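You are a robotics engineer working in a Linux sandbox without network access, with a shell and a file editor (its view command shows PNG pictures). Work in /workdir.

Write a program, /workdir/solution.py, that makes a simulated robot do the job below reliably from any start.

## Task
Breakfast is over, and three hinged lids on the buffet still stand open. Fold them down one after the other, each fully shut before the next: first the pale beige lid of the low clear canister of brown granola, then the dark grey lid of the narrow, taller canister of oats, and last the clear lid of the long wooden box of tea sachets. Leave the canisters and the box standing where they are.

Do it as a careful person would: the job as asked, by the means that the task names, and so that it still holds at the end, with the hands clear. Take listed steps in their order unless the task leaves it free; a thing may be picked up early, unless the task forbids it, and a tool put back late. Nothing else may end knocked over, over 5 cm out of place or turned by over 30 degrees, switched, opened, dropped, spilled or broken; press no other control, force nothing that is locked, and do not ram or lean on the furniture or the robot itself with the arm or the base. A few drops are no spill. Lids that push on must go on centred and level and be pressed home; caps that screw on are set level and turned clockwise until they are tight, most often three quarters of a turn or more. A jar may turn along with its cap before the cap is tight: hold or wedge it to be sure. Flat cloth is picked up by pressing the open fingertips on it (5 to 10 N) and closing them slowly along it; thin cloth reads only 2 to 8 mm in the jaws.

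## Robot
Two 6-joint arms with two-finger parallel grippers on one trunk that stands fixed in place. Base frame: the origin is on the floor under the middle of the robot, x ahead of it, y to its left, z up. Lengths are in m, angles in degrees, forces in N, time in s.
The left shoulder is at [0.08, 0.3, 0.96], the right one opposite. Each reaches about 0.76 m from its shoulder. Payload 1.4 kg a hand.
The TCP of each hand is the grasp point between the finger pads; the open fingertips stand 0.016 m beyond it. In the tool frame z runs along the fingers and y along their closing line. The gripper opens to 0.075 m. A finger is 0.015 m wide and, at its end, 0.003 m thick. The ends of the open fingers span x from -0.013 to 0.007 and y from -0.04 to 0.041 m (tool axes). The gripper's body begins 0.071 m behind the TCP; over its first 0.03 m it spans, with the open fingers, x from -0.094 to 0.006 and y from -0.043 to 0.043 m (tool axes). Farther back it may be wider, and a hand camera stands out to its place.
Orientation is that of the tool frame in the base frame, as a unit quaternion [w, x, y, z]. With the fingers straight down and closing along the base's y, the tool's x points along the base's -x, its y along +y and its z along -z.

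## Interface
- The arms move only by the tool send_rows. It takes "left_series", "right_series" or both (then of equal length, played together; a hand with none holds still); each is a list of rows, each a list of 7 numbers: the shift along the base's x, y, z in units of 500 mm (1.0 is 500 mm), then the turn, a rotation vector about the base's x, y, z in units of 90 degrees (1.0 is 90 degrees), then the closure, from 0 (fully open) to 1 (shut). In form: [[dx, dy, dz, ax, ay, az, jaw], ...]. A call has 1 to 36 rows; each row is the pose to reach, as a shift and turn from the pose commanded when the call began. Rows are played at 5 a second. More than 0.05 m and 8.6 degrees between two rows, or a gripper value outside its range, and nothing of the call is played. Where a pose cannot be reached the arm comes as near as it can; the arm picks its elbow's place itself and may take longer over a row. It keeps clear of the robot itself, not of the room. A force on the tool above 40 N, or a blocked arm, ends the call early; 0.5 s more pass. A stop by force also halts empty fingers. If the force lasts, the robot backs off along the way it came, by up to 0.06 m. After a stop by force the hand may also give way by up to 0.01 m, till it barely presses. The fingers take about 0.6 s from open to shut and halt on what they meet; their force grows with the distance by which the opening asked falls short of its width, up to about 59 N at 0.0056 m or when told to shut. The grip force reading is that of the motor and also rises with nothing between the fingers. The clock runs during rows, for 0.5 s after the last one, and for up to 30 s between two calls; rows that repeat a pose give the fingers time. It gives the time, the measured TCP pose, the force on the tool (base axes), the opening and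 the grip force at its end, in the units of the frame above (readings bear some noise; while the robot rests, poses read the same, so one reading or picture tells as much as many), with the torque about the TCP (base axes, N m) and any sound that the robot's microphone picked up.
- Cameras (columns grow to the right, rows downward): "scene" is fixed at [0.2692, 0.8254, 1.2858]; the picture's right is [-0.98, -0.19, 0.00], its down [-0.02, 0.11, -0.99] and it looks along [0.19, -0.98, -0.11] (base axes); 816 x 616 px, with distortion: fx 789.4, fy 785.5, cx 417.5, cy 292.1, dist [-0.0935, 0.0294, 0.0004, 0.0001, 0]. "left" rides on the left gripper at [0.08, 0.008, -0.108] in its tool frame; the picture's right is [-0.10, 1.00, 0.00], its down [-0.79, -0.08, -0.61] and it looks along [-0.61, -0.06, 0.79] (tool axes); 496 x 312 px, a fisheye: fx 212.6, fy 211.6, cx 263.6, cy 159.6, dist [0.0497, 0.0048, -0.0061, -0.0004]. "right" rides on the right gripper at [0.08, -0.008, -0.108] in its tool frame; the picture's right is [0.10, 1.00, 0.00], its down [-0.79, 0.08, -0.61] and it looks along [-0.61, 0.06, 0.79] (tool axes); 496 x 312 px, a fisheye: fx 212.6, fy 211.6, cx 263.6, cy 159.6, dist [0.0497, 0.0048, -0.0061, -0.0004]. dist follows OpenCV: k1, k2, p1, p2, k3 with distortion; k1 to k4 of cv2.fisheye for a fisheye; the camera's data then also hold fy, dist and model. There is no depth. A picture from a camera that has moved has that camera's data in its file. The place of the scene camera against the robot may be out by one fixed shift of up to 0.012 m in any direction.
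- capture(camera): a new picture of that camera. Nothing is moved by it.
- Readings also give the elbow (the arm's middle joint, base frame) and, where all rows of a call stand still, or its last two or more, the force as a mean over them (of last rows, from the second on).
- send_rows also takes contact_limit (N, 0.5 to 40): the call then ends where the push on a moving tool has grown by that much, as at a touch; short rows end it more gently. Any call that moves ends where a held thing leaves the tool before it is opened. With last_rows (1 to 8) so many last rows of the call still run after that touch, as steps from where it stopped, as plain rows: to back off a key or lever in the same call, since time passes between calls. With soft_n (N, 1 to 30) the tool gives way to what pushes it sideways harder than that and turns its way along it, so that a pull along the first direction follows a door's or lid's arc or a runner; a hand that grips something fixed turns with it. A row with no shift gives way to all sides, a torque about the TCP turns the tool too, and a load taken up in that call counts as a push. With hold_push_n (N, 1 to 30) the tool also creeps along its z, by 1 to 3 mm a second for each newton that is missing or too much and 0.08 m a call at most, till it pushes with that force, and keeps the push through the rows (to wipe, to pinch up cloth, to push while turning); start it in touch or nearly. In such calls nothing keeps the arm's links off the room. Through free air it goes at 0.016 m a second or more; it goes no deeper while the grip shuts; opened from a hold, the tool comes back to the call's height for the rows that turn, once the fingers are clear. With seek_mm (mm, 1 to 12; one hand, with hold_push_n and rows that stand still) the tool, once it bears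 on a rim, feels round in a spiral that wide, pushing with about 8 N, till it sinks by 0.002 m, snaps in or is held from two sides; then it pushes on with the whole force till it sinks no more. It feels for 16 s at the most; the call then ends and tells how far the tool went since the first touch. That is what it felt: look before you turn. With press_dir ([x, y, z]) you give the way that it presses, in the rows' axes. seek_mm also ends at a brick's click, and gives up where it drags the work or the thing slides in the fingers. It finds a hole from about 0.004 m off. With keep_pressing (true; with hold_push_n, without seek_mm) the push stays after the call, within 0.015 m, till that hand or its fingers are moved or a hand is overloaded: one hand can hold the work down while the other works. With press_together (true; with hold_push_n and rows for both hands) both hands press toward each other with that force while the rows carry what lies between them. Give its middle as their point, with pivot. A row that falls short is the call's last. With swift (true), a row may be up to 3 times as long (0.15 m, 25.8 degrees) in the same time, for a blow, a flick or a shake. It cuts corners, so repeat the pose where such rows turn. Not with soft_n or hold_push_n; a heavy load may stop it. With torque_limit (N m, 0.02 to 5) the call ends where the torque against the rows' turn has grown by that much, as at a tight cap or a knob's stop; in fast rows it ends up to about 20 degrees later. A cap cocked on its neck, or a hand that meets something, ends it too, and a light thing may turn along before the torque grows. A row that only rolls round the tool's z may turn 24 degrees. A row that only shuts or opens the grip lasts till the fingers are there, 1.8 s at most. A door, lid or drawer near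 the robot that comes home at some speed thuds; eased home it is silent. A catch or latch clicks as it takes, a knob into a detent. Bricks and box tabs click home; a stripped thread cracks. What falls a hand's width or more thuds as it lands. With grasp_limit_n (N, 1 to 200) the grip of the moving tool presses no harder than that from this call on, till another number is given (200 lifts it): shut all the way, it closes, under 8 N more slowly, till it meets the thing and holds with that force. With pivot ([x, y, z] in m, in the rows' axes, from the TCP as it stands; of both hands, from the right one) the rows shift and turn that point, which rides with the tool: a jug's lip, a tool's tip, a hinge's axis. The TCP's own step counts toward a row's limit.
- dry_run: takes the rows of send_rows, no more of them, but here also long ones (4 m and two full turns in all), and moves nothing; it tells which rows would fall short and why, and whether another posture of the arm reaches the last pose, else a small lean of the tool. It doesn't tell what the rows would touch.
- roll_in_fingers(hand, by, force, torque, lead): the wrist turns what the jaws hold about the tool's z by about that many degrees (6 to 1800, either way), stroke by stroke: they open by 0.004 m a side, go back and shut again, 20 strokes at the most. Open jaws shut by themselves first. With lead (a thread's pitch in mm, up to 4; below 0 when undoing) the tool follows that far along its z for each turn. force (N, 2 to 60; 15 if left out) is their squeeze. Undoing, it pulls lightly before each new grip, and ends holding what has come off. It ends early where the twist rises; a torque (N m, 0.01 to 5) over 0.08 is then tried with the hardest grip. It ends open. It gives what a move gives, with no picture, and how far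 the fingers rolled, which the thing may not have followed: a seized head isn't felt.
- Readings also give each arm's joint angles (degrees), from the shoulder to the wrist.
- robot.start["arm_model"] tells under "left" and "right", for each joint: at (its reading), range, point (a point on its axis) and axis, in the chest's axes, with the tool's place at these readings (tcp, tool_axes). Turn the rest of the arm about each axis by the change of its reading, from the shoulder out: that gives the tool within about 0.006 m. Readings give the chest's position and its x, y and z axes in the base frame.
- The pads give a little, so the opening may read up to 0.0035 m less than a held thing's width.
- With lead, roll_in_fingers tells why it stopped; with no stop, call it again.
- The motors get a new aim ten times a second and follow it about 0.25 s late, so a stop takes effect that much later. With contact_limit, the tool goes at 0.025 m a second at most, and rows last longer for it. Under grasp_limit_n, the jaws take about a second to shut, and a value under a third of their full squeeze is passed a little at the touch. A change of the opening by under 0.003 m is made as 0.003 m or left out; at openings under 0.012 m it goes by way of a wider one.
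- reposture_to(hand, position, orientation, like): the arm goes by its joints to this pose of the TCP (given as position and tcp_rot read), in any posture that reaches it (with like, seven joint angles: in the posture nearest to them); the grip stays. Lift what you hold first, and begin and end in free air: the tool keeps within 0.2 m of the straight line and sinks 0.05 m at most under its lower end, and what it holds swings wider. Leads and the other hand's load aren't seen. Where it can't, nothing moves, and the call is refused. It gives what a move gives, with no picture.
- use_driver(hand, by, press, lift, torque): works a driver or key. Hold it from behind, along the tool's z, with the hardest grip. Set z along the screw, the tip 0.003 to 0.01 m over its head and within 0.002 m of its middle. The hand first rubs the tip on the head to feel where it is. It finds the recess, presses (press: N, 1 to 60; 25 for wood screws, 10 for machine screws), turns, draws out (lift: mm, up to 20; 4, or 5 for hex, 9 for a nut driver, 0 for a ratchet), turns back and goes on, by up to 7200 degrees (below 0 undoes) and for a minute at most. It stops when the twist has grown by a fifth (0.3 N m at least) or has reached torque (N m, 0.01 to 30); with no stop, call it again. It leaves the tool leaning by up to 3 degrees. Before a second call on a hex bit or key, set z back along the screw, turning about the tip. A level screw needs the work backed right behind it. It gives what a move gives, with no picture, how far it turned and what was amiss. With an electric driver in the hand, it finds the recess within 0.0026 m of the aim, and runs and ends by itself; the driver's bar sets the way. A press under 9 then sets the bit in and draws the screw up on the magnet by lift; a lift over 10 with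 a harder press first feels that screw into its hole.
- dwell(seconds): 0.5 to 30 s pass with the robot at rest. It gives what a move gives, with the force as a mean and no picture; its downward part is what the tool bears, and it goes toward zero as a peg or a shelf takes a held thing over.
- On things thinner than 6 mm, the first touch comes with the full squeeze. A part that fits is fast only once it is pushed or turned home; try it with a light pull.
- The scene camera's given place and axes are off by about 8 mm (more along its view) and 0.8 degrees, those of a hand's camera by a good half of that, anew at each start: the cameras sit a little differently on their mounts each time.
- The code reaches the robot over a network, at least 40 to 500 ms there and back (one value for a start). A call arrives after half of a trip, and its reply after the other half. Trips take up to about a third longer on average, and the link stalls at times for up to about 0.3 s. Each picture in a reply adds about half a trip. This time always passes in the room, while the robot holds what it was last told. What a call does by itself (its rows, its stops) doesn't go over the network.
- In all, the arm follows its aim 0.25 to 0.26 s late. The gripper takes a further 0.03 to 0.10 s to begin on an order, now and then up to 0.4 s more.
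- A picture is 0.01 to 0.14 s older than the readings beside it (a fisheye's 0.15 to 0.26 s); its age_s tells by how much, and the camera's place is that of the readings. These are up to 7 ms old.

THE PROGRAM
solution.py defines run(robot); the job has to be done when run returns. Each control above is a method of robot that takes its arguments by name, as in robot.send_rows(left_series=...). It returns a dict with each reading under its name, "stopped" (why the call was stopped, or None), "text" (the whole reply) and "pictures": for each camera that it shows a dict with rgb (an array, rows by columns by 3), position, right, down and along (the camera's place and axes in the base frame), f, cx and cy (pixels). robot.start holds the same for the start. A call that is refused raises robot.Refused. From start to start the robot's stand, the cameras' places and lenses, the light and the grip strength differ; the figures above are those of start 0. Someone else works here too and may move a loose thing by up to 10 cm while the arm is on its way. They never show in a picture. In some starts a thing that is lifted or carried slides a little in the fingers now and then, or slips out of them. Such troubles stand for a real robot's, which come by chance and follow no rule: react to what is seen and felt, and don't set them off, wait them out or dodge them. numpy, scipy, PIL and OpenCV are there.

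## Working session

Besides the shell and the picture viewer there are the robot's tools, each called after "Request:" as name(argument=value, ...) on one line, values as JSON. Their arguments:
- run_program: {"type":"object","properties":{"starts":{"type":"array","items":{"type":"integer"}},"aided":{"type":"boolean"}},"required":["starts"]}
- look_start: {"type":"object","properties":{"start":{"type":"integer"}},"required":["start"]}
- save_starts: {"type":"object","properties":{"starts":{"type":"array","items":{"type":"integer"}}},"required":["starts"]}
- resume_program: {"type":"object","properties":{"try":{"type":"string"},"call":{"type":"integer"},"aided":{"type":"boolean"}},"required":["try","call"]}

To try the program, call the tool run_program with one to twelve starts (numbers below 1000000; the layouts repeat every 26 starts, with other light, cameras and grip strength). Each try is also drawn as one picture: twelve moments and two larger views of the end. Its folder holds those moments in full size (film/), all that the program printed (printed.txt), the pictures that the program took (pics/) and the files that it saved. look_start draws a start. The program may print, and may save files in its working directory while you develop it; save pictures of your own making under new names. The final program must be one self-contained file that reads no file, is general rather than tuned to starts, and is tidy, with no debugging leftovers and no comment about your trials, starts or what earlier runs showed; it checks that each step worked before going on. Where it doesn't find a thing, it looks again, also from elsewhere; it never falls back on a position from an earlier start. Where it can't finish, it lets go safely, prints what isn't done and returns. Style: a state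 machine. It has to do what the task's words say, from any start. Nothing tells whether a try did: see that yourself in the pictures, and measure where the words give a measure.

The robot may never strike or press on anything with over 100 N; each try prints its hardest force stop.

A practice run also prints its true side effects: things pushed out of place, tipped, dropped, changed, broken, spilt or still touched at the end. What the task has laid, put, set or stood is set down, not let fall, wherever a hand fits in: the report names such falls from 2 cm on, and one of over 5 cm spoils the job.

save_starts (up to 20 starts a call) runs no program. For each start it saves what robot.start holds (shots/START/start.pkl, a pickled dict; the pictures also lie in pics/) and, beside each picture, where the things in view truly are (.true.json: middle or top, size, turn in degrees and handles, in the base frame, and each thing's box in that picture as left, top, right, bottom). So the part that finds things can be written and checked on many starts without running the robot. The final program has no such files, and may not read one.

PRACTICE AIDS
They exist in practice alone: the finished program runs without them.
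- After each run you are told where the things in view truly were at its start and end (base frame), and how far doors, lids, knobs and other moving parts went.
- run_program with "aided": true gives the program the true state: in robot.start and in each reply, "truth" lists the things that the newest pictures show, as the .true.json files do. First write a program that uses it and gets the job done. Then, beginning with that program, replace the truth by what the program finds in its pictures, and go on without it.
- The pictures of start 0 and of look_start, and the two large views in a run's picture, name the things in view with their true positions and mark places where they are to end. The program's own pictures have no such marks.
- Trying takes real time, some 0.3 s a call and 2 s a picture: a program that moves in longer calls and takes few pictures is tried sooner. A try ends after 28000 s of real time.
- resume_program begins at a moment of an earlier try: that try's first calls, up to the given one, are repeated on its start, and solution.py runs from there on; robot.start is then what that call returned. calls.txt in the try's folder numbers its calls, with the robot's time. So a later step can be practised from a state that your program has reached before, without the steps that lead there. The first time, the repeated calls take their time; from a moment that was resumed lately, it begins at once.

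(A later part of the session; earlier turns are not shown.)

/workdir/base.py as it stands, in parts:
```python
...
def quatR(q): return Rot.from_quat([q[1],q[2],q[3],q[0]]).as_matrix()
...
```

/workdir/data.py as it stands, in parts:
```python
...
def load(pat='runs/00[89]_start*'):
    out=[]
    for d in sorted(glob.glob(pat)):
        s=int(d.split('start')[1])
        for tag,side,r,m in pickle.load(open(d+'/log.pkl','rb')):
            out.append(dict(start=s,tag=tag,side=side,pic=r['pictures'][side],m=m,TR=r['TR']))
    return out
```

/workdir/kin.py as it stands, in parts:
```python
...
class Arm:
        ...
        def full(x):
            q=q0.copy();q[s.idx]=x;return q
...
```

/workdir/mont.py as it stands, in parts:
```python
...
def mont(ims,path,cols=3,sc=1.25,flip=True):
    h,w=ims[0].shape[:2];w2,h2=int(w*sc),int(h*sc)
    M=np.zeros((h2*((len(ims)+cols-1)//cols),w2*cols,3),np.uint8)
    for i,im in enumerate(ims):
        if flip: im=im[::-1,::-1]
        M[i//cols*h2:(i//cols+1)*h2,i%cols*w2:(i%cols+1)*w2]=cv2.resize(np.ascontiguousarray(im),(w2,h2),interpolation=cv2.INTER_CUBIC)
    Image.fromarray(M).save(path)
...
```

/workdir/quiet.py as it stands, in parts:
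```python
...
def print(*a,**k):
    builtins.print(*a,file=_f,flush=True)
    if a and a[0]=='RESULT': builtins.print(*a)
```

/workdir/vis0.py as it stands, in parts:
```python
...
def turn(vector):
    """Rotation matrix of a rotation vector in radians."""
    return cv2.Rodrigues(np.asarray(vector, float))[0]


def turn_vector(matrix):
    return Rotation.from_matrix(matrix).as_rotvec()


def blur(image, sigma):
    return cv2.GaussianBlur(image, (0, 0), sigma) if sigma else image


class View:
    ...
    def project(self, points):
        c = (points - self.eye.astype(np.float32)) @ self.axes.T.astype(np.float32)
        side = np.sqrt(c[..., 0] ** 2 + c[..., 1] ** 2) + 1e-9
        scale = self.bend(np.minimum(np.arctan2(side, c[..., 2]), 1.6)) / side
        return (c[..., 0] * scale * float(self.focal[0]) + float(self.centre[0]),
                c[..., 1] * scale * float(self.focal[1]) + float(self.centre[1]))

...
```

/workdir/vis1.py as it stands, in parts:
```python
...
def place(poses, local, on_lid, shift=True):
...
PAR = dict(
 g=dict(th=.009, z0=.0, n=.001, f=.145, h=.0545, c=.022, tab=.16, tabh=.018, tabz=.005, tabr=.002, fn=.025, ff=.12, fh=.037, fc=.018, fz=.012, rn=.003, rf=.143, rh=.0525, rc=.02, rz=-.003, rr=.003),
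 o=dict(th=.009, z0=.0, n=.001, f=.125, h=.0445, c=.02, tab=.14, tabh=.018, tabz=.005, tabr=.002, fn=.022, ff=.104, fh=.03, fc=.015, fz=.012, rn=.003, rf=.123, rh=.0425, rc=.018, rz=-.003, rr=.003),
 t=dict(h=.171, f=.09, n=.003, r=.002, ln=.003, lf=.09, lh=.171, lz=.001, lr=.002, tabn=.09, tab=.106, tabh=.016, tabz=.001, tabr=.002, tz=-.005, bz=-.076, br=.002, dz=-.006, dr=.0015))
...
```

```bash
cd /workdir && cat vis0.py && cat vis1.py && cat data.py && cat mont.py && cat fit2.py
```

```text
import cv2
import numpy as np
from scipy.spatial.transform import Rotation

UP = np.array([0.0, 0.0, 1.0])


def unit(v):
    return v / np.linalg.norm(v, axis=-1, keepdims=True)


def turn(vector):
    """Rotation matrix of a rotation vector in radians."""
    return cv2.Rodrigues(np.asarray(vector, float))[0]


def turn_vector(matrix):
    return Rotation.from_matrix(matrix).as_rotvec()


def blur(image, sigma):
    return cv2.GaussianBlur(image, (0, 0), sigma) if sigma else image


class View:
    def __init__(self, picture, tcp, tool):
        self.rgb = picture["rgb"].astype(np.float32)
        self.eye = np.array(picture["position"], float)
        self.axes = np.array([picture[k] for k in ("right", "down", "along")], float)
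        self.focal = np.array([picture["f"], picture["fy"]])
        self.centre = np.array([picture["cx"], picture["cy"]])
        self.dist = [float(k) for k in picture["dist"]]
        rays = self.pixel_rays()
        self.clear = self.clear_mask(rays, tcp, tool)
        self.edges, self.strength = self.edge_field()
        self.level(rays)

    def bend(self, angle):
        k1, k2, k3, k4 = self.dist
        a2 = angle * angle
        return angle * (1 + a2 * (k1 + a2 * (k2 + a2 * (k3 + a2 * k4))))

    def pixel_rays(self):
        rows, cols = self.rgb.shape[:2]
        flat = (np.dstack(np.meshgrid(np.arange(cols), np.arange(rows))) - self.centre) / self.focal
        radius = np.maximum(np.linalg.norm(flat, axis=2), 1e-9)
        table = np.linspace(0, 1.6, 800)
        angle = np.interp(radius, self.bend(table), table)
        return np.dstack([flat * (np.sin(angle) / radius)[..., None], np.cos(angle)])

    def project(self, points):
        c = (points - self.eye.astype(np.float32)) @ self.axes.T.astype(np.float32)
        side = np.sqrt(c[..., 0] ** 2 + c[..., 1] ** 2) + 1e-9
        scale = self.bend(np.minimum(np.arctan2(side, c[..., 2]), 1.6)) / side
        return (c[..., 0] * scale * float(self.focal[0]) + float(self.centre[0]),
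                c[..., 1] * scale * float(self.focal[1]) + float(self.centre[1]))

    def clear_mask(self, rays, tcp, tool):
        way = rays @ self.axes @ tool
        eye = (self.eye - tcp) @ tool
        hit = eye + way * ((0.007 - eye[0]) / np.minimum(way[..., :1], -1e-6))
        back = 0.028 - hit[..., 2]
        half = np.where(back < 0.082, np.minimum(0.006 + 0.5 * back, 0.034), 0.05)
        own = (back > 0) & (np.abs(hit[..., 1]) < half)
        return ~own & (rays[..., 2] > np.cos(np.radians(62)))

    def edge_field(self):
        image = blur(np.sqrt(self.rgb + 4), 0.8)
        gx = cv2.Scharr(image, -1, 1, 0) / 32
        gy = cv2.Scharr(image, -1, 0, 1) / 32
        xx, yy, xy = (gx * gx).sum(2), (gy * gy).sum(2), (gx * gy).sum(2)
        size = np.sqrt(xx + yy)
        norm = (size + 1e-6) * (blur(size, 2.5) + size + 0.25) / 2
        return np.dstack([xx - yy, 2 * xy]) / norm[..., None] * self.clear[..., None], size

    def level(self, rays):
        field = blur(self.edges, 1.5)
        weight = np.linalg.norm(field, axis=2)
        pick = weight > 0.4
        half = 0.5 * np.arctan2(field[..., 1], field[..., 0])[pick][:, None]
        along = np.gradient(rays, axis=0)[pick] * np.cos(half) - np.gradient(rays, axis=1)[pick] * np.sin(half)
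        planes = unit(np.cross(rays[pick], along))
        up = read = self.axes @ UP
        for spread in (0.15, 0.1, 0.07, 0.05, 0.04, 0.03, 0.03, 0.03, 0.03):
            w = weight[pick] * np.exp(-0.5 * (planes @ up / spread) ** 2)
            up = np.linalg.eigh((planes * w[:, None]).T @ planes)[1][:, 0]
            up = up * np.sign(up @ read)
        self.support = w.sum()
        self.lean = turn(np.cross(up @ self.axes, UP))
        self.axes = self.axes @ self.lean.T
from vis0 import *

def rounded(near, far, half, corner, z):
    arc = np.linspace(0, np.pi / 2, 4)
    loop = []
    for k, (x, y) in enumerate([(-near - corner, half - corner), (-far + corner, half - corner),
                                (-far + corner, corner - half), (-near - corner, corner - half)]):
        a = arc + k * np.pi / 2
        loop += list(zip(x + corner * np.cos(a), y + corner * np.sin(a), np.full(4, z)))
    return loop + loop[:1]

class Shape:
    def __init__(self):
        self.lines = []; self.spots = []
    def edge(self, path, on_lid, radius=0.0, step=0.008):
        for a, b in zip(np.array(path[:-1]), np.array(path[1:])):
            n = max(1, round(np.linalg.norm(b - a) / step))
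            for k in range(n):
                self.lines.append([*(a + (b - a) * (k + 0.5) / n), *unit(b - a), on_lid, radius])
    def bar(self, path, on_lid, radius, step=0.012):
        self.edge(path, on_lid, radius, step); self.edge(path, on_lid, -radius, step)

def place(poses, local, on_lid, shift=True):
    poses = poses.astype(np.float32)[:, None, :]
    x, y, z = local.astype(np.float32).T
    c = np.where(on_lid, np.cos(poses[..., 4]), np.float32(1)); s = np.where(on_lid, np.sin(poses[..., 4]), np.float32(0))
    x, z = c * x + s * z, c * z - s * x
    c, s = np.cos(poses[..., 3]), np.sin(poses[..., 3])
    out = np.stack([c * x - s * y, s * x + c * y, z], -1)
    return out + poses[..., :3] if shift else out

def outline(view, shape, poses):
    L = np.array(shape.lines); lid = L[:, 6] > 0
    mid = place(poses, L[:, :3], lid); along = place(poses, L[:, 3:6], lid, False)
    mid = mid + unit(np.cross(along, mid - view.eye.astype(np.float32))) * L[:, 7:8].astype(np.float32)
    u, v = view.project(mid); u2, v2 = view.project(mid + 0.002 * along)
    return u, v, u2 - u, v2 - v

def edge_scores(view, shape, poses, sigma):
    u, v, du, dv = outline(view, shape, poses)
    if not hasattr(view,'cache'): view.cache={}
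    if sigma not in view.cache: view.cache[sigma]=blur(view.edges, sigma).astype(np.float32)
    f = cv2.remap(view.cache[sigma], u, v, cv2.INTER_LINEAR)
    return (f[..., 0] * (dv * dv - du * du) - f[..., 1] * 2 * du * dv) / (du * du + dv * dv + 1e-9)

def canister(p, shut):
    s = Shape()
    r = p['th'] / 2; zc = p['z0'] + r
    sign = 1 if not shut else -1
    s.edge(rounded(p['n'] + r, p['f'] - r, p['h'] - r, p['c'] - r, zc), True, sign * r)
    t = p['tabh']
    s.edge([(-p['f'], t, p['tabz']), (-p['tab'], t, p['tabz']), (-p['tab'], -t, p['tabz']), (-p['f'], -t, p['tabz'])], True, sign*p['tabr'], 0.005)
    if shut:
        s.edge(rounded(p['fn'], p['ff'], p['fh'], p['fc'], p['fz']), True, 0, 0.012)
    else:
        s.bar(rounded(p['rn'], p['rf'], p['rh'], p['rc'], p['rz']), False, p['rr'])
    return s

def teabox(p, shut):
    s = Shape(); h, f, n, r = p['h'], p['f'], p['n'], p['r']
    s.bar([(-p['ln'], p['lh'], p['lz']), (-p['lf'], p['lh'], p['lz']), (-p['lf'], -p['lh'], p['lz']), (-p['ln'], -p['lh'], p['lz']), (-p['ln'], p['lh'], p['lz'])], True, p['lr'], .016)
    t = p['tabh']
    s.edge([(-p['tabn'], t, p['tabz']), (-p['tab'], t, p['tabz']), (-p['tab'], -t, p['tabz']), (-p['tabn'], -t, p['tabz']), (-p['tabn'], t, p['tabz'])], True, (-1 if shut else 1)*p['tabr'], 0.005)
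    s.bar([(-f, h, p['tz']), (-f, -h, p['tz'])], False, r, .02)
    s.bar([(-f, h, p['bz']), (-f, -h, p['bz'])], False, p['br'], .02)
    for y in np.linspace(-h, h, 6):
        s.bar([(-n, y, p['dz']), (-f, y, p['dz']), (-f, y, p['bz'])], False, p['dr'], .02)
    return s

PAR = dict(
 g=dict(th=.009, z0=.0, n=.001, f=.145, h=.0545, c=.022, tab=.16, tabh=.018, tabz=.005, tabr=.002, fn=.025, ff=.12, fh=.037, fc=.018, fz=.012, rn=.003, rf=.143, rh=.0525, rc=.02, rz=-.003, rr=.003),
 o=dict(th=.009, z0=.0, n=.001, f=.125, h=.0445, c=.02, tab=.14, tabh=.018, tabz=.005, tabr=.002, fn=.022, ff=.104, fh=.03, fc=.015, fz=.012, rn=.003, rf=.123, rh=.0425, rc=.018, rz=-.003, rr=.003),
 t=dict(h=.171, f=.09, n=.003, r=.002, ln=.003, lf=.09, lh=.171, lz=.001, lr=.002, tabn=.09, tab=.106, tabh=.016, tabz=.001, tabr=.002, tz=-.005, bz=-.076, br=.002, dz=-.006, dr=.0015))
BUILD = dict(g=canister, o=canister, t=teabox)
NAME = dict(g='granola canister lid', o='oats canister lid', t='tea box lid')
def truepose(TR, k):
    t = TR[NAME[k]]
    return np.array([*t['pivot'], np.arctan2(-t['axis'][0], t['axis'][1]), np.radians(t['now'])])

def search(fn, centre, span, rng, n=1500, stages=((4, 200, 8), (2, 80, 14), (1, 40, 20), (0, 30, 20))):
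    P = centre + span * rng.uniform(-1, 1, (n, len(centre))); P[0] = centre
    for sigma, keep, rounds in stages:
        S = fn(P, sigma); o = np.argsort(-S)[:keep]; P, S = P[o], S[o]
        for _ in range(rounds):
            a, b = rng.integers(len(P), size=(2, len(P)))
            T = P + rng.uniform(0, .8, (len(P), 1)) * (P[a] - P[b]) + rng.uniform(0, .6, (len(P), 1)) * (P[S.argmax()] - P) + rng.normal(size=P.shape) * span * .008 * (sigma + .5)
            T = np.clip(T, centre - span, centre + span)
            s = fn(T, sigma); m = s > S; P[m], S[m] = T[m], s[m]
    return P[S.argmax()], S.max()

def draw(view, shape, pose, sc=3):
    im = cv2.resize(view.rgb.astype(np.uint8), None, fx=sc, fy=sc, interpolation=cv2.INTER_CUBIC)
    u, v, du, dv = [a[0] for a in outline(view, shape, pose[None])]
    for x, y in zip(u, v): cv2.circle(im, (int(round((x + .5) * sc - .5)), int(round((y + .5) * sc - .5))), 1, (0, 255, 0), -1)
    return im
import glob,pickle,numpy as np
def load(pat='runs/00[89]_start*'):
    out=[]
    for d in sorted(glob.glob(pat)):
        s=int(d.split('start')[1])
        for tag,side,r,m in pickle.load(open(d+'/log.pkl','rb')):
            out.append(dict(start=s,tag=tag,side=side,pic=r['pictures'][side],m=m,TR=r['TR']))
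    return out
import pickle,sys,numpy as np,cv2
from PIL import Image
def mont(ims,path,cols=3,sc=1.25,flip=True):
    h,w=ims[0].shape[:2];w2,h2=int(w*sc),int(h*sc)
    M=np.zeros((h2*((len(ims)+cols-1)//cols),w2*cols,3),np.uint8)
    for i,im in enumerate(ims):
        if flip: im=im[::-1,::-1]
        M[i//cols*h2:(i//cols+1)*h2,i%cols*w2:(i%cols+1)*w2]=cv2.resize(np.ascontiguousarray(im),(w2,h2),interpolation=cv2.INTER_CUBIC)
    Image.fromarray(M).save(path)
if __name__=='__main__':
    L=pickle.load(open(sys.argv[1]+'/log.pkl','rb'))
    mont([r['pictures'][s]['rgb'] for t,s,r,_ in L],'pics/a.png')
from vis1 import *
from data import load
from base import quatR
from mont import mont
import pickle,sys,time,copy
np.set_printoptions(precision=1,suppress=True,linewidth=200)
D=load();rng=np.random.default_rng(0)
po={(s,t):(p,tp) for s,t,p,tp,sc in pickle.load(open('poses.pkl','rb'))}
ims=[]
for k in 'got':
    V=[]
    for d in D:
        if d['tag'] in (k+'look',k+'up',k+'done',k+'back'):
            s=d['side'];v=View(d['pic'],np.array(d['m'][s+'_position']),quatR(d['m'][s+'_tcp_rot']))
            p,tp=po[d['start'],d['tag']];V.append([v,p.copy(),tp,d['tag'],d['start']])
    par=dict(PAR[k]);fixed={'g':('rh','rf'),'o':('rh','rf'),'t':('h','f','tz')}[k]
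    def total(par):
        sh={b:BUILD[k](par,b) for b in(0,1)}
        return np.mean([edge_scores(v,sh[int(p[4]<.5)],p[None],0.7).mean()*(3 if p[4]>.5 else 1) for v,p,*_ in V])
    for it in range(5):
        best=total(par)
        for key in par:
            if key in fixed: continue
            base=par[key]
            for dl in ([-.006,-.004,-.002,-.001,.001,.002,.004,.006] if it<2 else [-.001,-.0005,.0005,.001]):
                q=dict(par);q[key]=base+dl
                if key in('rr','r','lr','br','dr','th') and q[key]<.001: continue
                t=total(q)
                if t>best: best=t;par=q
        sh={b:BUILD[k](par,b) for b in(0,1)}
        for e in V:
            v,p=e[:2]
            e[1],sc=search(lambda P,sg:edge_scores(v,sh[int(p[4]<.5)],P,sg).mean(1),p,np.array([.012,.012,.008,.06,0]),rng,n=300,stages=((1.5,40,12),(0.7,30,20)))
    print(k,round(best,3),{a:round(b,4) for a,b in par.items()})
    for tag in('look','up','done','back'):
        E=np.array([(e[1]-e[2])[:4]*[1000,1000,1000,57.3] for e in V if e[3]==k+tag]);print('   ',tag,E.mean(0),E.std(0))
    PAR[k]=par
    for e in V:
        if e[4]==8 and e[3] in(k+'look',k+'up'): ims.append(draw(e[0],sh[int(e[1][4]<.5)],e[1])[:190*3,(110 if k!='t' else 70)*3:(400 if k!='t' else 360)*3])
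        po[e[4],e[3]]=(e[1],e[2])
pickle.dump((PAR,po),open('par.pkl','wb'))
mont([ims[i] for i in(0,2,4,1,3,5)],'pics/a.png',sc=.72)
```

```bash
cd /workdir && cat > m1.py <<'EOF'
from data import load
from mont import mont
import sys
D=load()
s=int(sys.argv[1]);tags=sys.argv[2].split(',')
mont([d['pic']['rgb'] for t in tags for d in D if d['start']==s and d['tag']==t],'pics/a.png',cols=int(sys.argv[3]),sc=float(sys.argv[4]))
EOF
python m1.py 8 SL,SR,glook,gnear,ghover,gup,olook,onear,oup,tlook,tnear,tup 3 1.25; ls runs | tail -30
```

```text
002_start1
004_start2
005_start16
006_start10
007_start10
008_start0
008_start10
008_start2
009_start1
009_start13
009_start19
009_start21
009_start3
009_start7
009_start8
009_start9
```

View /workdir/pics/a.png

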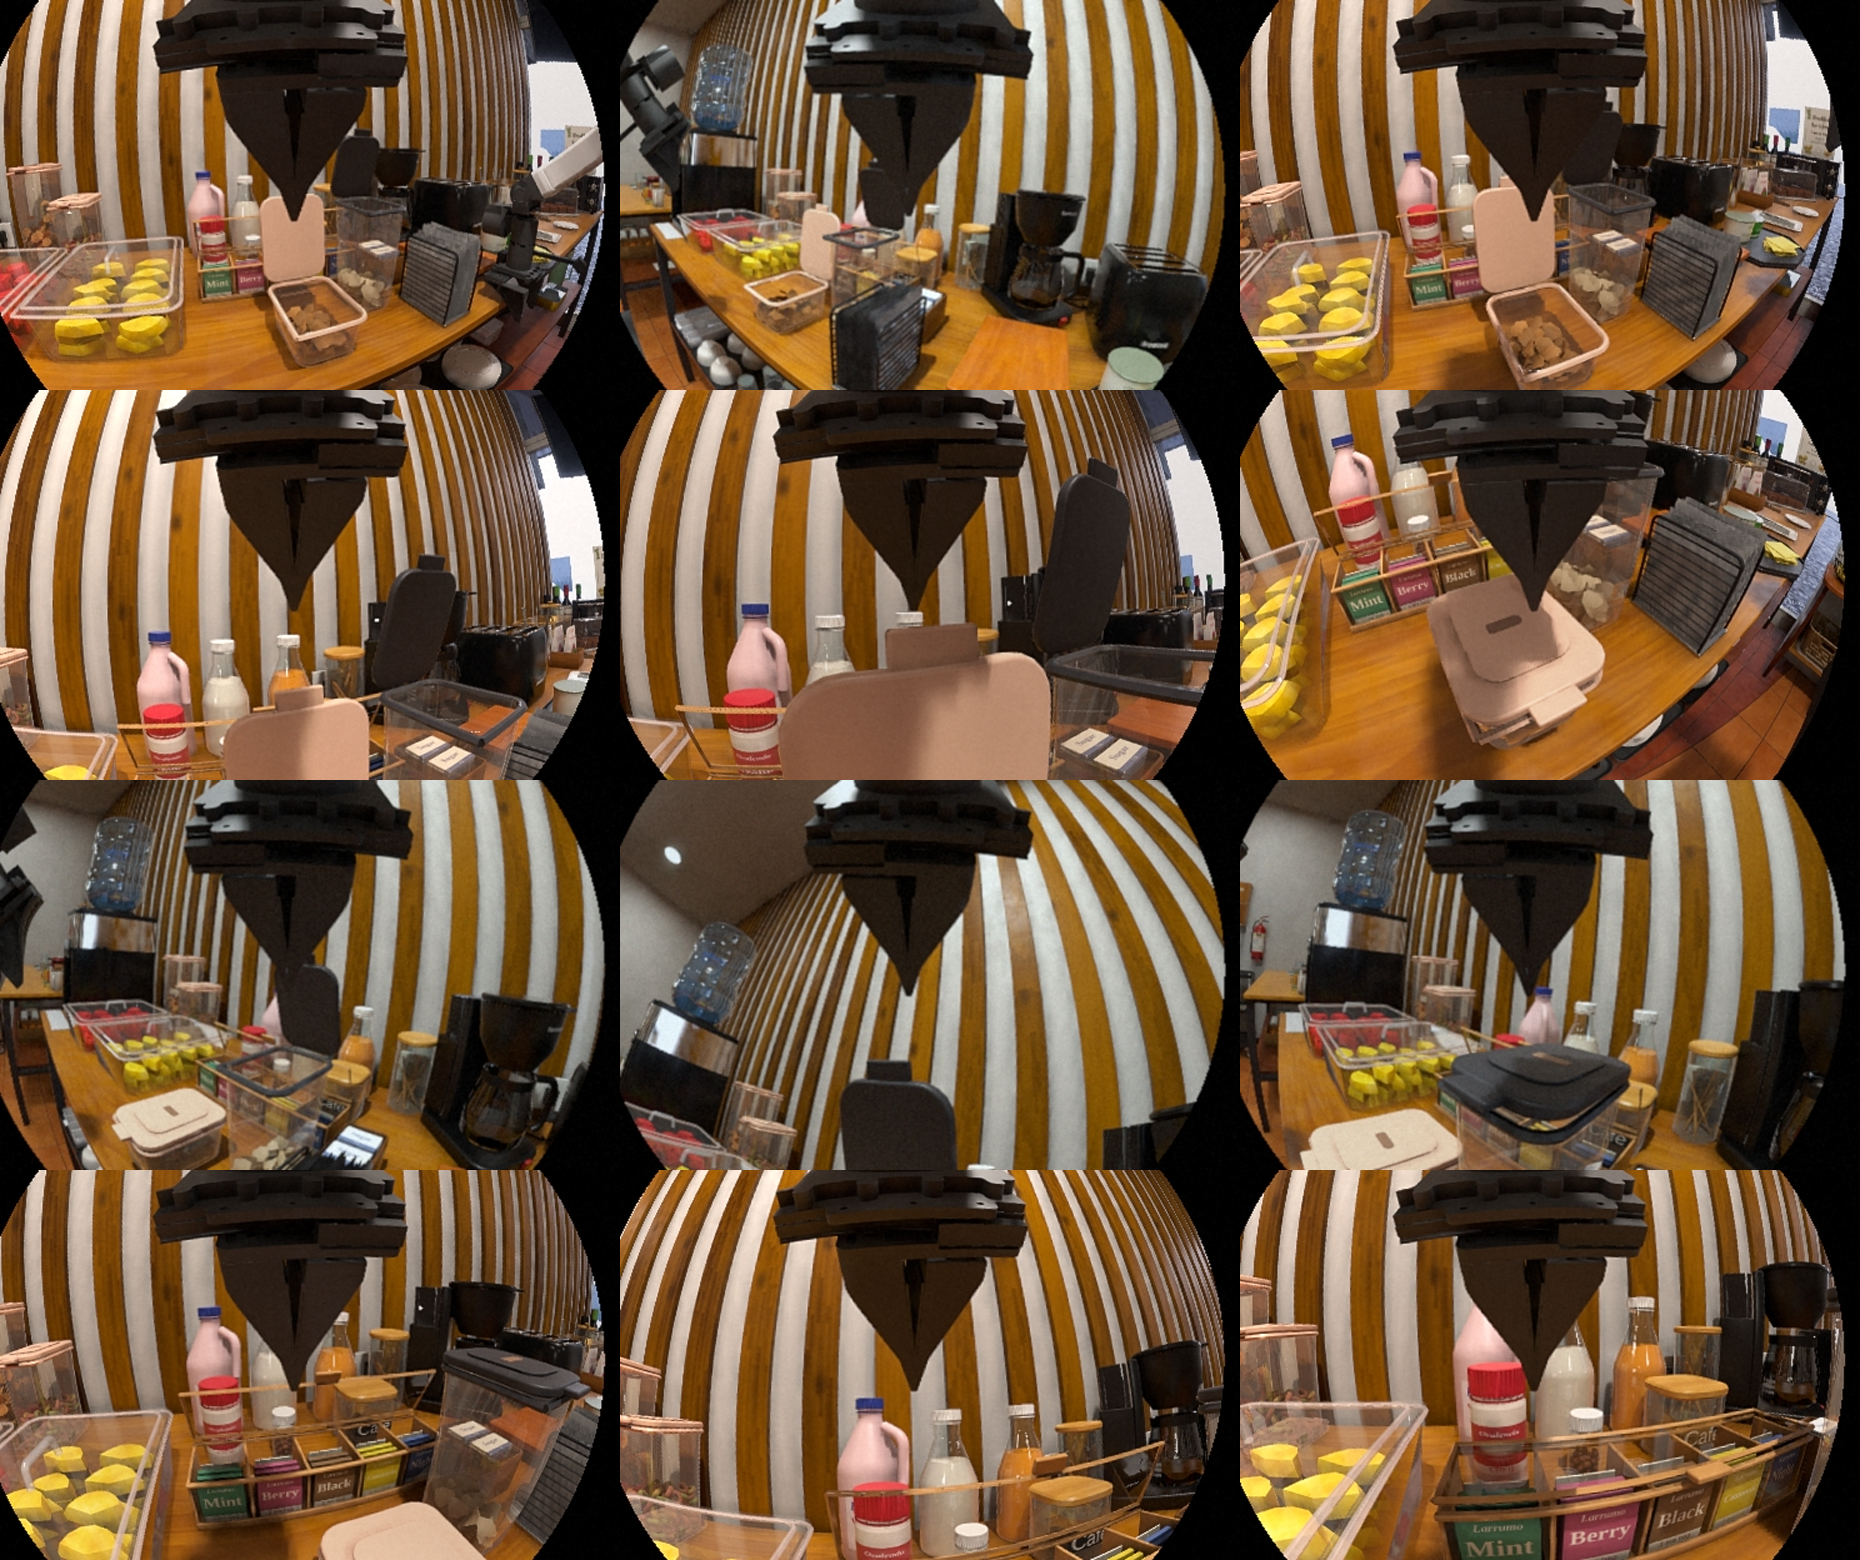

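```bash
cd /workdir && cat > c1.py <<'EOF'
from vis1 import *
from data import load
from base import quatR
import pickle
np.set_printoptions(precision=2,suppress=True,linewidth=200)
D=load();PAR,po=pickle.load(open('par.pkl','rb'))
def samp(v,p,pts,lid):
    P=place(p[None],np.array(pts),np.full(len(pts),lid));u,w=v.project(P)
    im=blur(v.rgb,1.2)
    c=cv2.remap(im,u,w,cv2.INTER_LINEAR)[0];ok=cv2.remap(v.clear.astype(np.float32),u,w,cv2.INTER_LINEAR)[0]>.99
    return c[ok]
def feat(c):
    c=np.log(c+8);return np.stack([c[...,0]-c[...,1],c[...,2]-c[...,1],c.mean(-1)],-1)
for tag in('glook','gup','gback','olook','oup','oback','tlook','tup','tback'):
    print(tag)
    A={}
    for d in D:
        if d['tag']!=tag: continue
        s=d['side'];v=View(d['pic'],np.array(d['m'][s+'_position']),quatR(d['m'][s+'_tcp_rot']));p=po[d['start'],tag][0]
        if tag[0]!='t':
            f,h=(.145,.0555) if tag[0]=='g' else (.123,.0445)
            c=samp(v,p,[(-x*f,y*h,0 if p[4]>.5 else .01) for x in(.15,.3,.5,.7,.85) for y in(-.7,0,.7)],True)
            A.setdefault(0,[]).append(feat(c))
        else:
            for i,y in enumerate(np.linspace(.171,-.171,11)[1::2]):
                c=samp(v,p,[(-.088,y+dy,z) for dy in(-.015,0,.015) for z in(-.02,-.035,-.05)],False)
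                A.setdefault(i,[]).append(feat(c))
    for k,a in A.items():
        m=np.array([np.median(x,0) for x in a if len(x)]);al=np.vstack(a)
        print('  ',k,'mean',m.mean(0),'sd between',m.std(0),'sd all',al.std(0),'min',m.min(0),'max',m.max(0))
EOF
python c1.py; cat > m2.py <<'EOF'
from data import load
from mont import mont
import sys
D=load()
mont([d['pic']['rgb'] for d in D if d['tag']==sys.argv[1]],'pics/a.png',cols=4,sc=1)
EOF
python m2.py tlook
```

```text
glook
   0 mean [ 0.23 -0.17  5.13] sd between [0.05 0.05 0.08] sd all [0.05 0.05 0.09] min [ 0.11 -0.24  4.97] max [ 0.3  -0.06  5.28]
gup
   0 mean [ 0.26 -0.18  4.72] sd between [0.04 0.04 0.07] sd all [0.08 0.05 0.36] min [ 0.16 -0.23  4.61] max [ 0.32 -0.09  4.83]
gback
   0 mean [ 0.1  -0.13  5.4 ] sd between [0.05 0.04 0.08] sd all [0.09 0.05 0.28] min [ 0.01 -0.19  5.26] max [ 0.18 -0.02  5.54]
olook
   0 mean [ 0.24 -0.16  3.76] sd between [0.03 0.03 0.09] sd all [0.03 0.03 0.1 ] min [ 0.2  -0.22  3.62] max [ 0.31 -0.11  3.92]
oup
   0 mean [ 0.09 -0.03  4.56] sd between [0.03 0.03 0.19] sd all [0.05 0.05 0.33] min [ 0.04 -0.08  4.09] max [0.14 0.03 4.76]
oback
   0 mean [0.05 0.01 4.6 ] sd between [0.03 0.03 0.07] sd all [0.05 0.05 0.17] min [ 0.01 -0.06  4.48] max [0.1  0.05 4.78]
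tlook
   0 mean [-0.18 -0.29  4.26] sd between [0.06 0.05 0.1 ] sd all [0.11 0.06 0.24] min [-0.25 -0.38  4.08] max [-0.03 -0.2   4.4 ]
   1 mean [0.61 0.01 4.35] sd between [0.06 0.05 0.13] sd all [0.15 0.1  0.27] min [ 0.46 -0.08  4.07] max [0.67 0.11 4.61]
   2 mean [ 0.34 -0.42  4.24] sd between [0.05 0.06 0.1 ] sd all [0.09 0.11 0.3 ] min [ 0.22 -0.51  4.06] max [ 0.41 -0.29  4.42]
   3 mean [ 0.2  -1.23  4.39] sd between [0.05 0.13 0.12] sd all [0.07 0.23 0.24] min [ 0.09 -1.37  4.18] max [ 0.28 -0.93  4.58]
   4 mean [0.14 0.01 4.01] sd between [0.04 0.05 0.11] sd all [0.08 0.14 0.34] min [ 0.09 -0.07  3.79] max [0.21 0.09 4.18]
tup
   0 mean [-0.11 -0.27  4.39] sd between [0.05 0.04 0.12] sd all [0.11 0.06 0.22] min [-0.2  -0.31  4.14] max [-0.03 -0.2   4.61]
   1 mean [0.54 0.01 4.57] sd between [0.07 0.03 0.11] sd all [0.19 0.09 0.27] min [ 0.43 -0.03  4.37] max [0.64 0.06 4.72]
   2 mean [ 0.34 -0.35  4.33] sd between [0.04 0.04 0.08] sd all [0.07 0.1  0.2 ] min [ 0.25 -0.44  4.19] max [ 0.4  -0.3   4.48]
   3 mean [ 0.2  -0.84  4.55] sd between [0.05 0.07 0.09] sd all [0.06 0.33 0.18] min [ 0.09 -0.96  4.35] max [ 0.29 -0.72  4.67]
   4 mean [ 0.22 -0.08  3.89] sd between [0.07 0.08 0.15] sd all [0.11 0.13 0.26] min [ 0.06 -0.26  3.64] max [0.35 0.06 4.11]
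tback
   0 mean [-0.19 -0.27  4.28] sd between [0.05 0.05 0.11] sd all [0.11 0.07 0.26] min [-0.25 -0.34  4.12] max [-0.08 -0.19  4.47]
   1 mean [0.58 0.05 4.44] sd between [0.05 0.03 0.1 ] sd all [0.15 0.08 0.26] min [ 0.47 -0.01  4.21] max [0.67 0.1  4.53]
   2 mean [ 0.35 -0.4   4.29] sd between [0.04 0.05 0.11] sd all [0.07 0.09 0.24] min [ 0.25 -0.46  4.11] max [ 0.41 -0.32  4.51]
   3 mean [ 0.19 -1.13  4.45] sd between [0.04 0.04 0.11] sd all [0.06 0.21 0.2 ] min [ 0.09 -1.23  4.21] max [ 0.27 -1.07  4.6 ]
   4 mean [0.15 0.02 4.  ] sd between [0.05 0.05 0.12] sd all [0.08 0.11 0.29] min [ 0.07 -0.06  3.78] max [0.25 0.11 4.18]
```

View /workdir/pics/a.png

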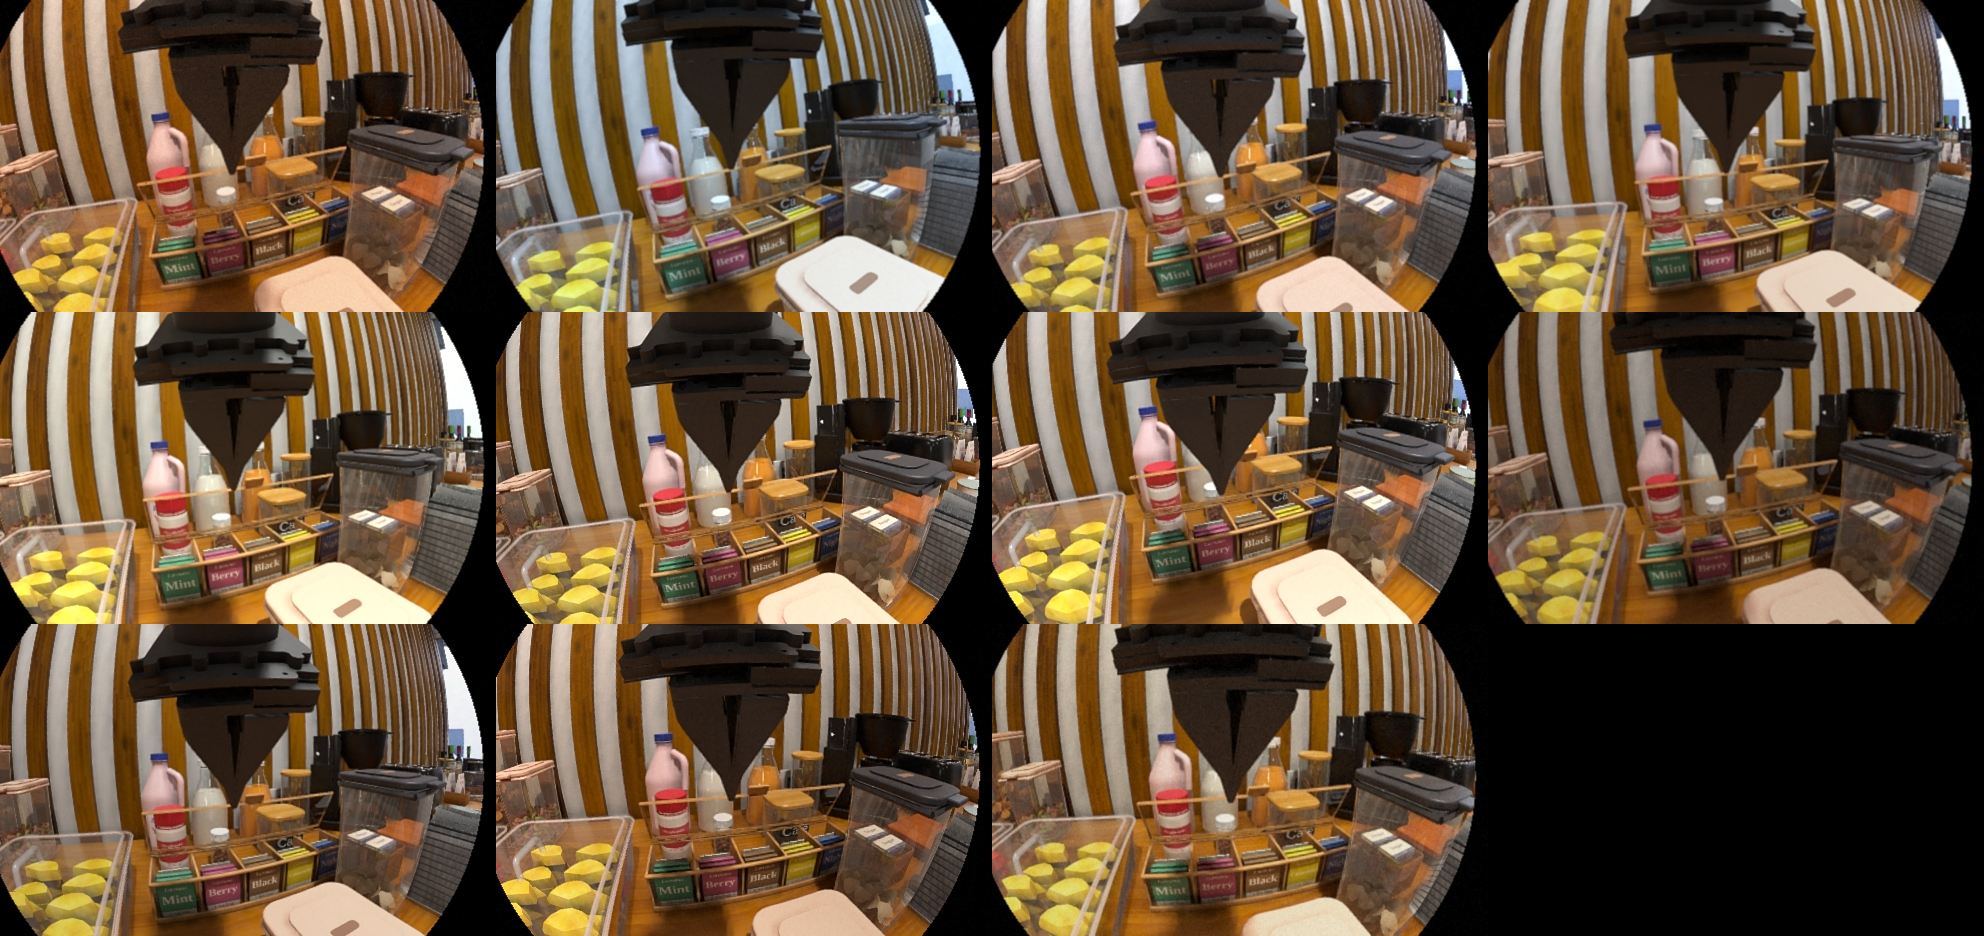

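```bash
cd /workdir && cat > c2.py <<'EOF'
from vis1 import *
from data import load
from base import quatR
import pickle
np.set_printoptions(precision=1,suppress=True,linewidth=200)
D=load();PAR,po=pickle.load(open('par.pkl','rb'))
rows=[]
for d in D:
    if d['tag'][1:] not in('look','up','done','back'): continue
    s=d['side'];tcp=np.array(d['m'][s+'_position']);R=quatR(d['m'][s+'_tcp_rot']);v=View(d['pic'],tcp,R);p,tp=po[d['start'],d['tag']]
    # undo yaw error about the eye
    rz=turn([0,0,tp[3]-p[3]])
    e=tp[:3]-(v.eye+rz@(p[:3]-v.eye))   # true eye minus read eye
    w=turn_vector(rz@v.lean)
    rows.append((d['tag'],d['start'],e,w,R,v.eye,tcp,tp[:3]-p[:3],turn_vector(v.lean)))
for tag in [a+b for a in 'got' for b in('look','up','back')]:
    r=[x for x in rows if x[0]==tag]
    print(tag,'lean',np.degrees(np.mean([x[3] for x in r],0)),np.degrees(np.std([x[3] for x in r],0)),'raw',np.mean([x[7] for x in r],0)*1e3,np.std([x[7] for x in r],0)*1e3,end=' | ')
    for back in(.1,.2,.3,.4):
        E=np.array([x[7]-np.cross(x[8],x[5]-(x[6]-back*x[4][:,2])) for x in r])*1e3
        print(back,E.std(0),end=' ')
    print()
r=[x for x in rows if x[0] in('gup','tup','oup')]
for x in r: print(x[0],x[1],np.degrees(x[3]),x[7]*1e3)
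EOF
python c2.py
```

```text
glook lean [0.8 0.1 1.2] [2.2 1.7 1.6] raw [0.6 1.5 0.5] [5.4 7.1 4.7] | 0.1 [6.4 8.5 6. ] 0.2 [ 8.4 11.2  4.9] 0.3 [10.5 14.1  4.3] 0.4 [12.8 17.   4.6] 
gup lean [ 0.8  1.3 -0.2] [1.7 1.8 2.5] raw [ 4.7 -0.2 -1. ] [5.8 6.8 5.1] | 0.1 [6.3 7.3 6.3] 0.2 [9.  9.5 5.6] 0.3 [11.8 12.   5.2] 0.4 [14.6 14.5  5.1] 
gback lean [ 0.8  0.2 -0.2] [2.2 1.7 1.8] raw [ 0.9 -2.9 -5. ] [6.1 7.4 4.9] | 0.1 [7.1 8.9 6.2] 0.2 [ 9.1 11.7  5.1] 0.3 [11.2 14.7  4.5] 0.4 [13.5 17.6  4.6] 
olook lean [-1.1  0.8  0.5] [2.1 2.  1. ] raw [ 3.5  5.4 -0.3] [6.4 4.9 4.6] | 0.1 [7.  5.  6.8] 0.2 [8.1 5.9 3.8] 0.3 [9.5 7.4 2.9] 0.4 [11.2  9.2  5.4] 
oup lean [-1.4  0.8  0.4] [2.1 1.9 2. ] raw [-3.9 -2.1 -1.1] [12.6  7.6  5.8] | 0.1 [12.   6.3  7.1] 0.2 [11.9  5.8  5.4] 0.3 [12.   5.9  6.1] 0.4 [12.3  6.7  8.7] 
oback lean [-1.1  0.8  1.1] [2.  1.9 1.4] raw [-10.2  -0.8   1.6] [6.6 6.3 4. ] | 0.1 [7.  6.3 6.1] 0.2 [8.  6.9 3.3] 0.3 [9.4 8.1 3. ] 0.4 [11.   9.6  5.6] 
tlook lean [0.6 0.4 0.4] [2.2 1.8 1.6] raw [-7.7  0.8  4.4] [6.  8.4 4.8] | 0.1 [6.5 9.9 6.4] 0.2 [ 7.9 12.6  5. ] 0.3 [ 9.8 15.3  4.1] 0.4 [11.9 18.   4.2] 
tup lean [0.3 1.  0. ] [2.3 1.8 1.4] raw [-4.8  1.4  1.2] [7.3 5.4 4.5] | 0.1 [7.5 7.4 6.2] 0.2 [8.2 9.8 4.3] 0.3 [ 9.3 12.2  3.1] 0.4 [10.8 14.7  3.4] 
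tback lean [0.6 0.5 0.3] [2.2 1.8 1.5] raw [-6.2  2.3  2.8] [6.1 8.7 5. ] | 0.1 [ 6.5 10.3  6.5] 0.2 [ 7.7 13.1  5.1] 0.3 [ 9.5 16.   4.3] 0.4 [11.5 18.9  4.4] 
gup 0 [ 2.   2.2 -3.2] [ 8.4 -7.5 -2.1]
oup 0 [-5.8  3.   2.5] [  0.4 -13.5  -9.4]
tup 0 [ 3.   1.6 -1.8] [-3.3 -5.1 -2.8]
gup 10 [ 4.1  0.5 -3.5] [ 6.  -8.3 -0.8]
oup 10 [-0.4  1.7 -0. ] [  6.4  -0.8 -10.3]
tup 10 [4.4 0.1 0.1] [-1.5 -0.4 -1.9]
gup 2 [ 1.7  0.7 -3.4] [  4.2 -11.5   5. ]
oup 2 [-2.9  1.7 -2.2] [ 4.5 -3.6  0.4]
tup 2 [ 2.7 -0.5 -0.9] [-9.  -4.2  4.6]
gup 1 [-0.7  0.1  2.6] [ 0.2  9.4 -3.5]
oup 1 [-3.3  0.2  2.7] [-4.1 -1.1  1.6]
tup 1 [-2.1  0.4  1.7] [-1.7  7.9  0. ]
gup 13 [-0.7 -0.3  0.3] [-5.6  3.4  3.4]
oup 13 [-1.8  1.7 -0.1] [-0.7 -2.9  0.5]
tup 13 [-0.9 -0.3  0.3] [-13.    5.5   3.4]
gup 19 [ 1.2 -0.8 -0.6] [-2.2 -3.4  4.7]
oup 19 [ 1.8 -2.2 -0.2] [-0.5  6.5  2. ]
tup 19 [ 1.4 -0.7  0.3] [-12.    1.4   8. ]
gup 21 [ 3.   6.2 -0.7] [15.  -0.1  0.9]
oup 21 [ 1.8 -1.5  0.1] [6.8 6.2 0.7]
tup 21 [ 1.3  6.  -1.3] [-14.1  -7.1  -5.3]
gup 3 [ 0.2  2.1 -1.5] [ 7.1 -2.  -9.4]
oup 3 [-1.4  3.8 -4. ] [-40.  -19.5   7. ]
tup 3 [ 0.6  1.8 -1.8] [-2.6 -2.7 -3.6]
gup 7 [-2.1  0.6  0.4] [1.3 2.4 5.1]
oup 7 [-0.6 -1.2  1.6] [-10.    3.1   5.8]
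tup 7 [-2.2  0.  -0.3] [-9.6  5.3  9.5]
gup 8 [-0.3  1.9  3.9] [ 5.5  9.6 -5.9]
oup 8 [-2.8  2.1  1.7] [ 2.5 -1.3 -9.8]
tup 8 [-2.7  1.8  2.3] [3.2 9.2 0.8]
gup 9 [-0.1  1.2  3. ] [12.   5.9 -8.4]
oup 9 [-0.3 -0.6  2.4] [-8.4  3.2 -0.7]
tup 9 [-2.1  1.1  1.8] [11.1  6.   0.3]
```

```bash
cd /workdir && cat > m3.py <<'EOF'
from data import load
from mont import mont
D=load()
g=lambda s,t:[d for d in D if d['start']==s and d['tag']==t][0]
ims=[g(1,t)['pic']['rgb'][:170,40:400] for t in('tlook','thover','tup','tdone','oup','odone')]
mont(ims,'pics/a.png',cols=2,sc=2.6)
d=g(1,'tlook')
for k,v in d['TR'].items():
    if k.split()[0] in('tea','oats','granola'): print(v)
EOF
python m3.py
```

```text
{'name': 'granola canister lid', 'centre': [0.508, 0.08, 0.981], 'handles': [[0.428, 0.08, 0.981]], 'moves': 'turns', 'axis': [0.0, 1.0, 0.0], 'pivot': [0.583, 0.08, 0.976], 'now': -0.0, 'shut_open': [0.0, 150.0]}
{'name': 'oats canister lid', 'centre': [0.577, -0.06, 1.107], 'handles': [[0.508, -0.06, 1.107]], 'moves': 'turns', 'axis': [0.0, 1.0, 0.0], 'pivot': [0.643, -0.06, 1.102], 'now': -0.0, 'shut_open': [0.0, 150.0]}
{'name': 'tea box lid', 'centre': [0.742, 0.075, 1.022], 'handles': [[0.72, 0.075, 1.07]], 'moves': 'turns', 'axis': [0.02, 1.0, 0.0], 'pivot': [0.761, 0.074, 0.979], 'now': 65.0, 'shut_open': [0.0, 100.0]}
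{'name': 'granola canister', 'centre': [0.51, 0.08, 0.938], 'size': [0.105, 0.14, 0.075], 'yaw': -90.0, 'tilt': 0, 'foot_top_z': [0.9, 0.975]}
{'name': 'oats canister', 'centre': [0.58, -0.06, 1.001], 'size': [0.085, 0.12, 0.201], 'yaw': -90.0, 'tilt': 0, 'foot_top_z': [0.9, 1.101]}
{'name': 'tea sachet', 'centre': [0.706, 0.075, 0.936], 'size': [0.055, 0.008, 0.062], 'yaw': -91.0, 'tilt': 0, 'foot_top_z': [0.905, 0.967]}
{'name': 'tea bag', 'centre': [0.72, 0.211, 0.936], 'size': [0.048, 0.008, 0.062], 'yaw': -91.0, 'tilt': 0, 'foot_top_z': [0.905, 0.967]}
{'name': 'tea box', 'centre': [0.715, 0.075, 0.937], 'size': [0.345, 0.09, 0.075], 'yaw': -91.0, 'tilt': 0, 'foot_top_z': [0.9, 0.975]}
```

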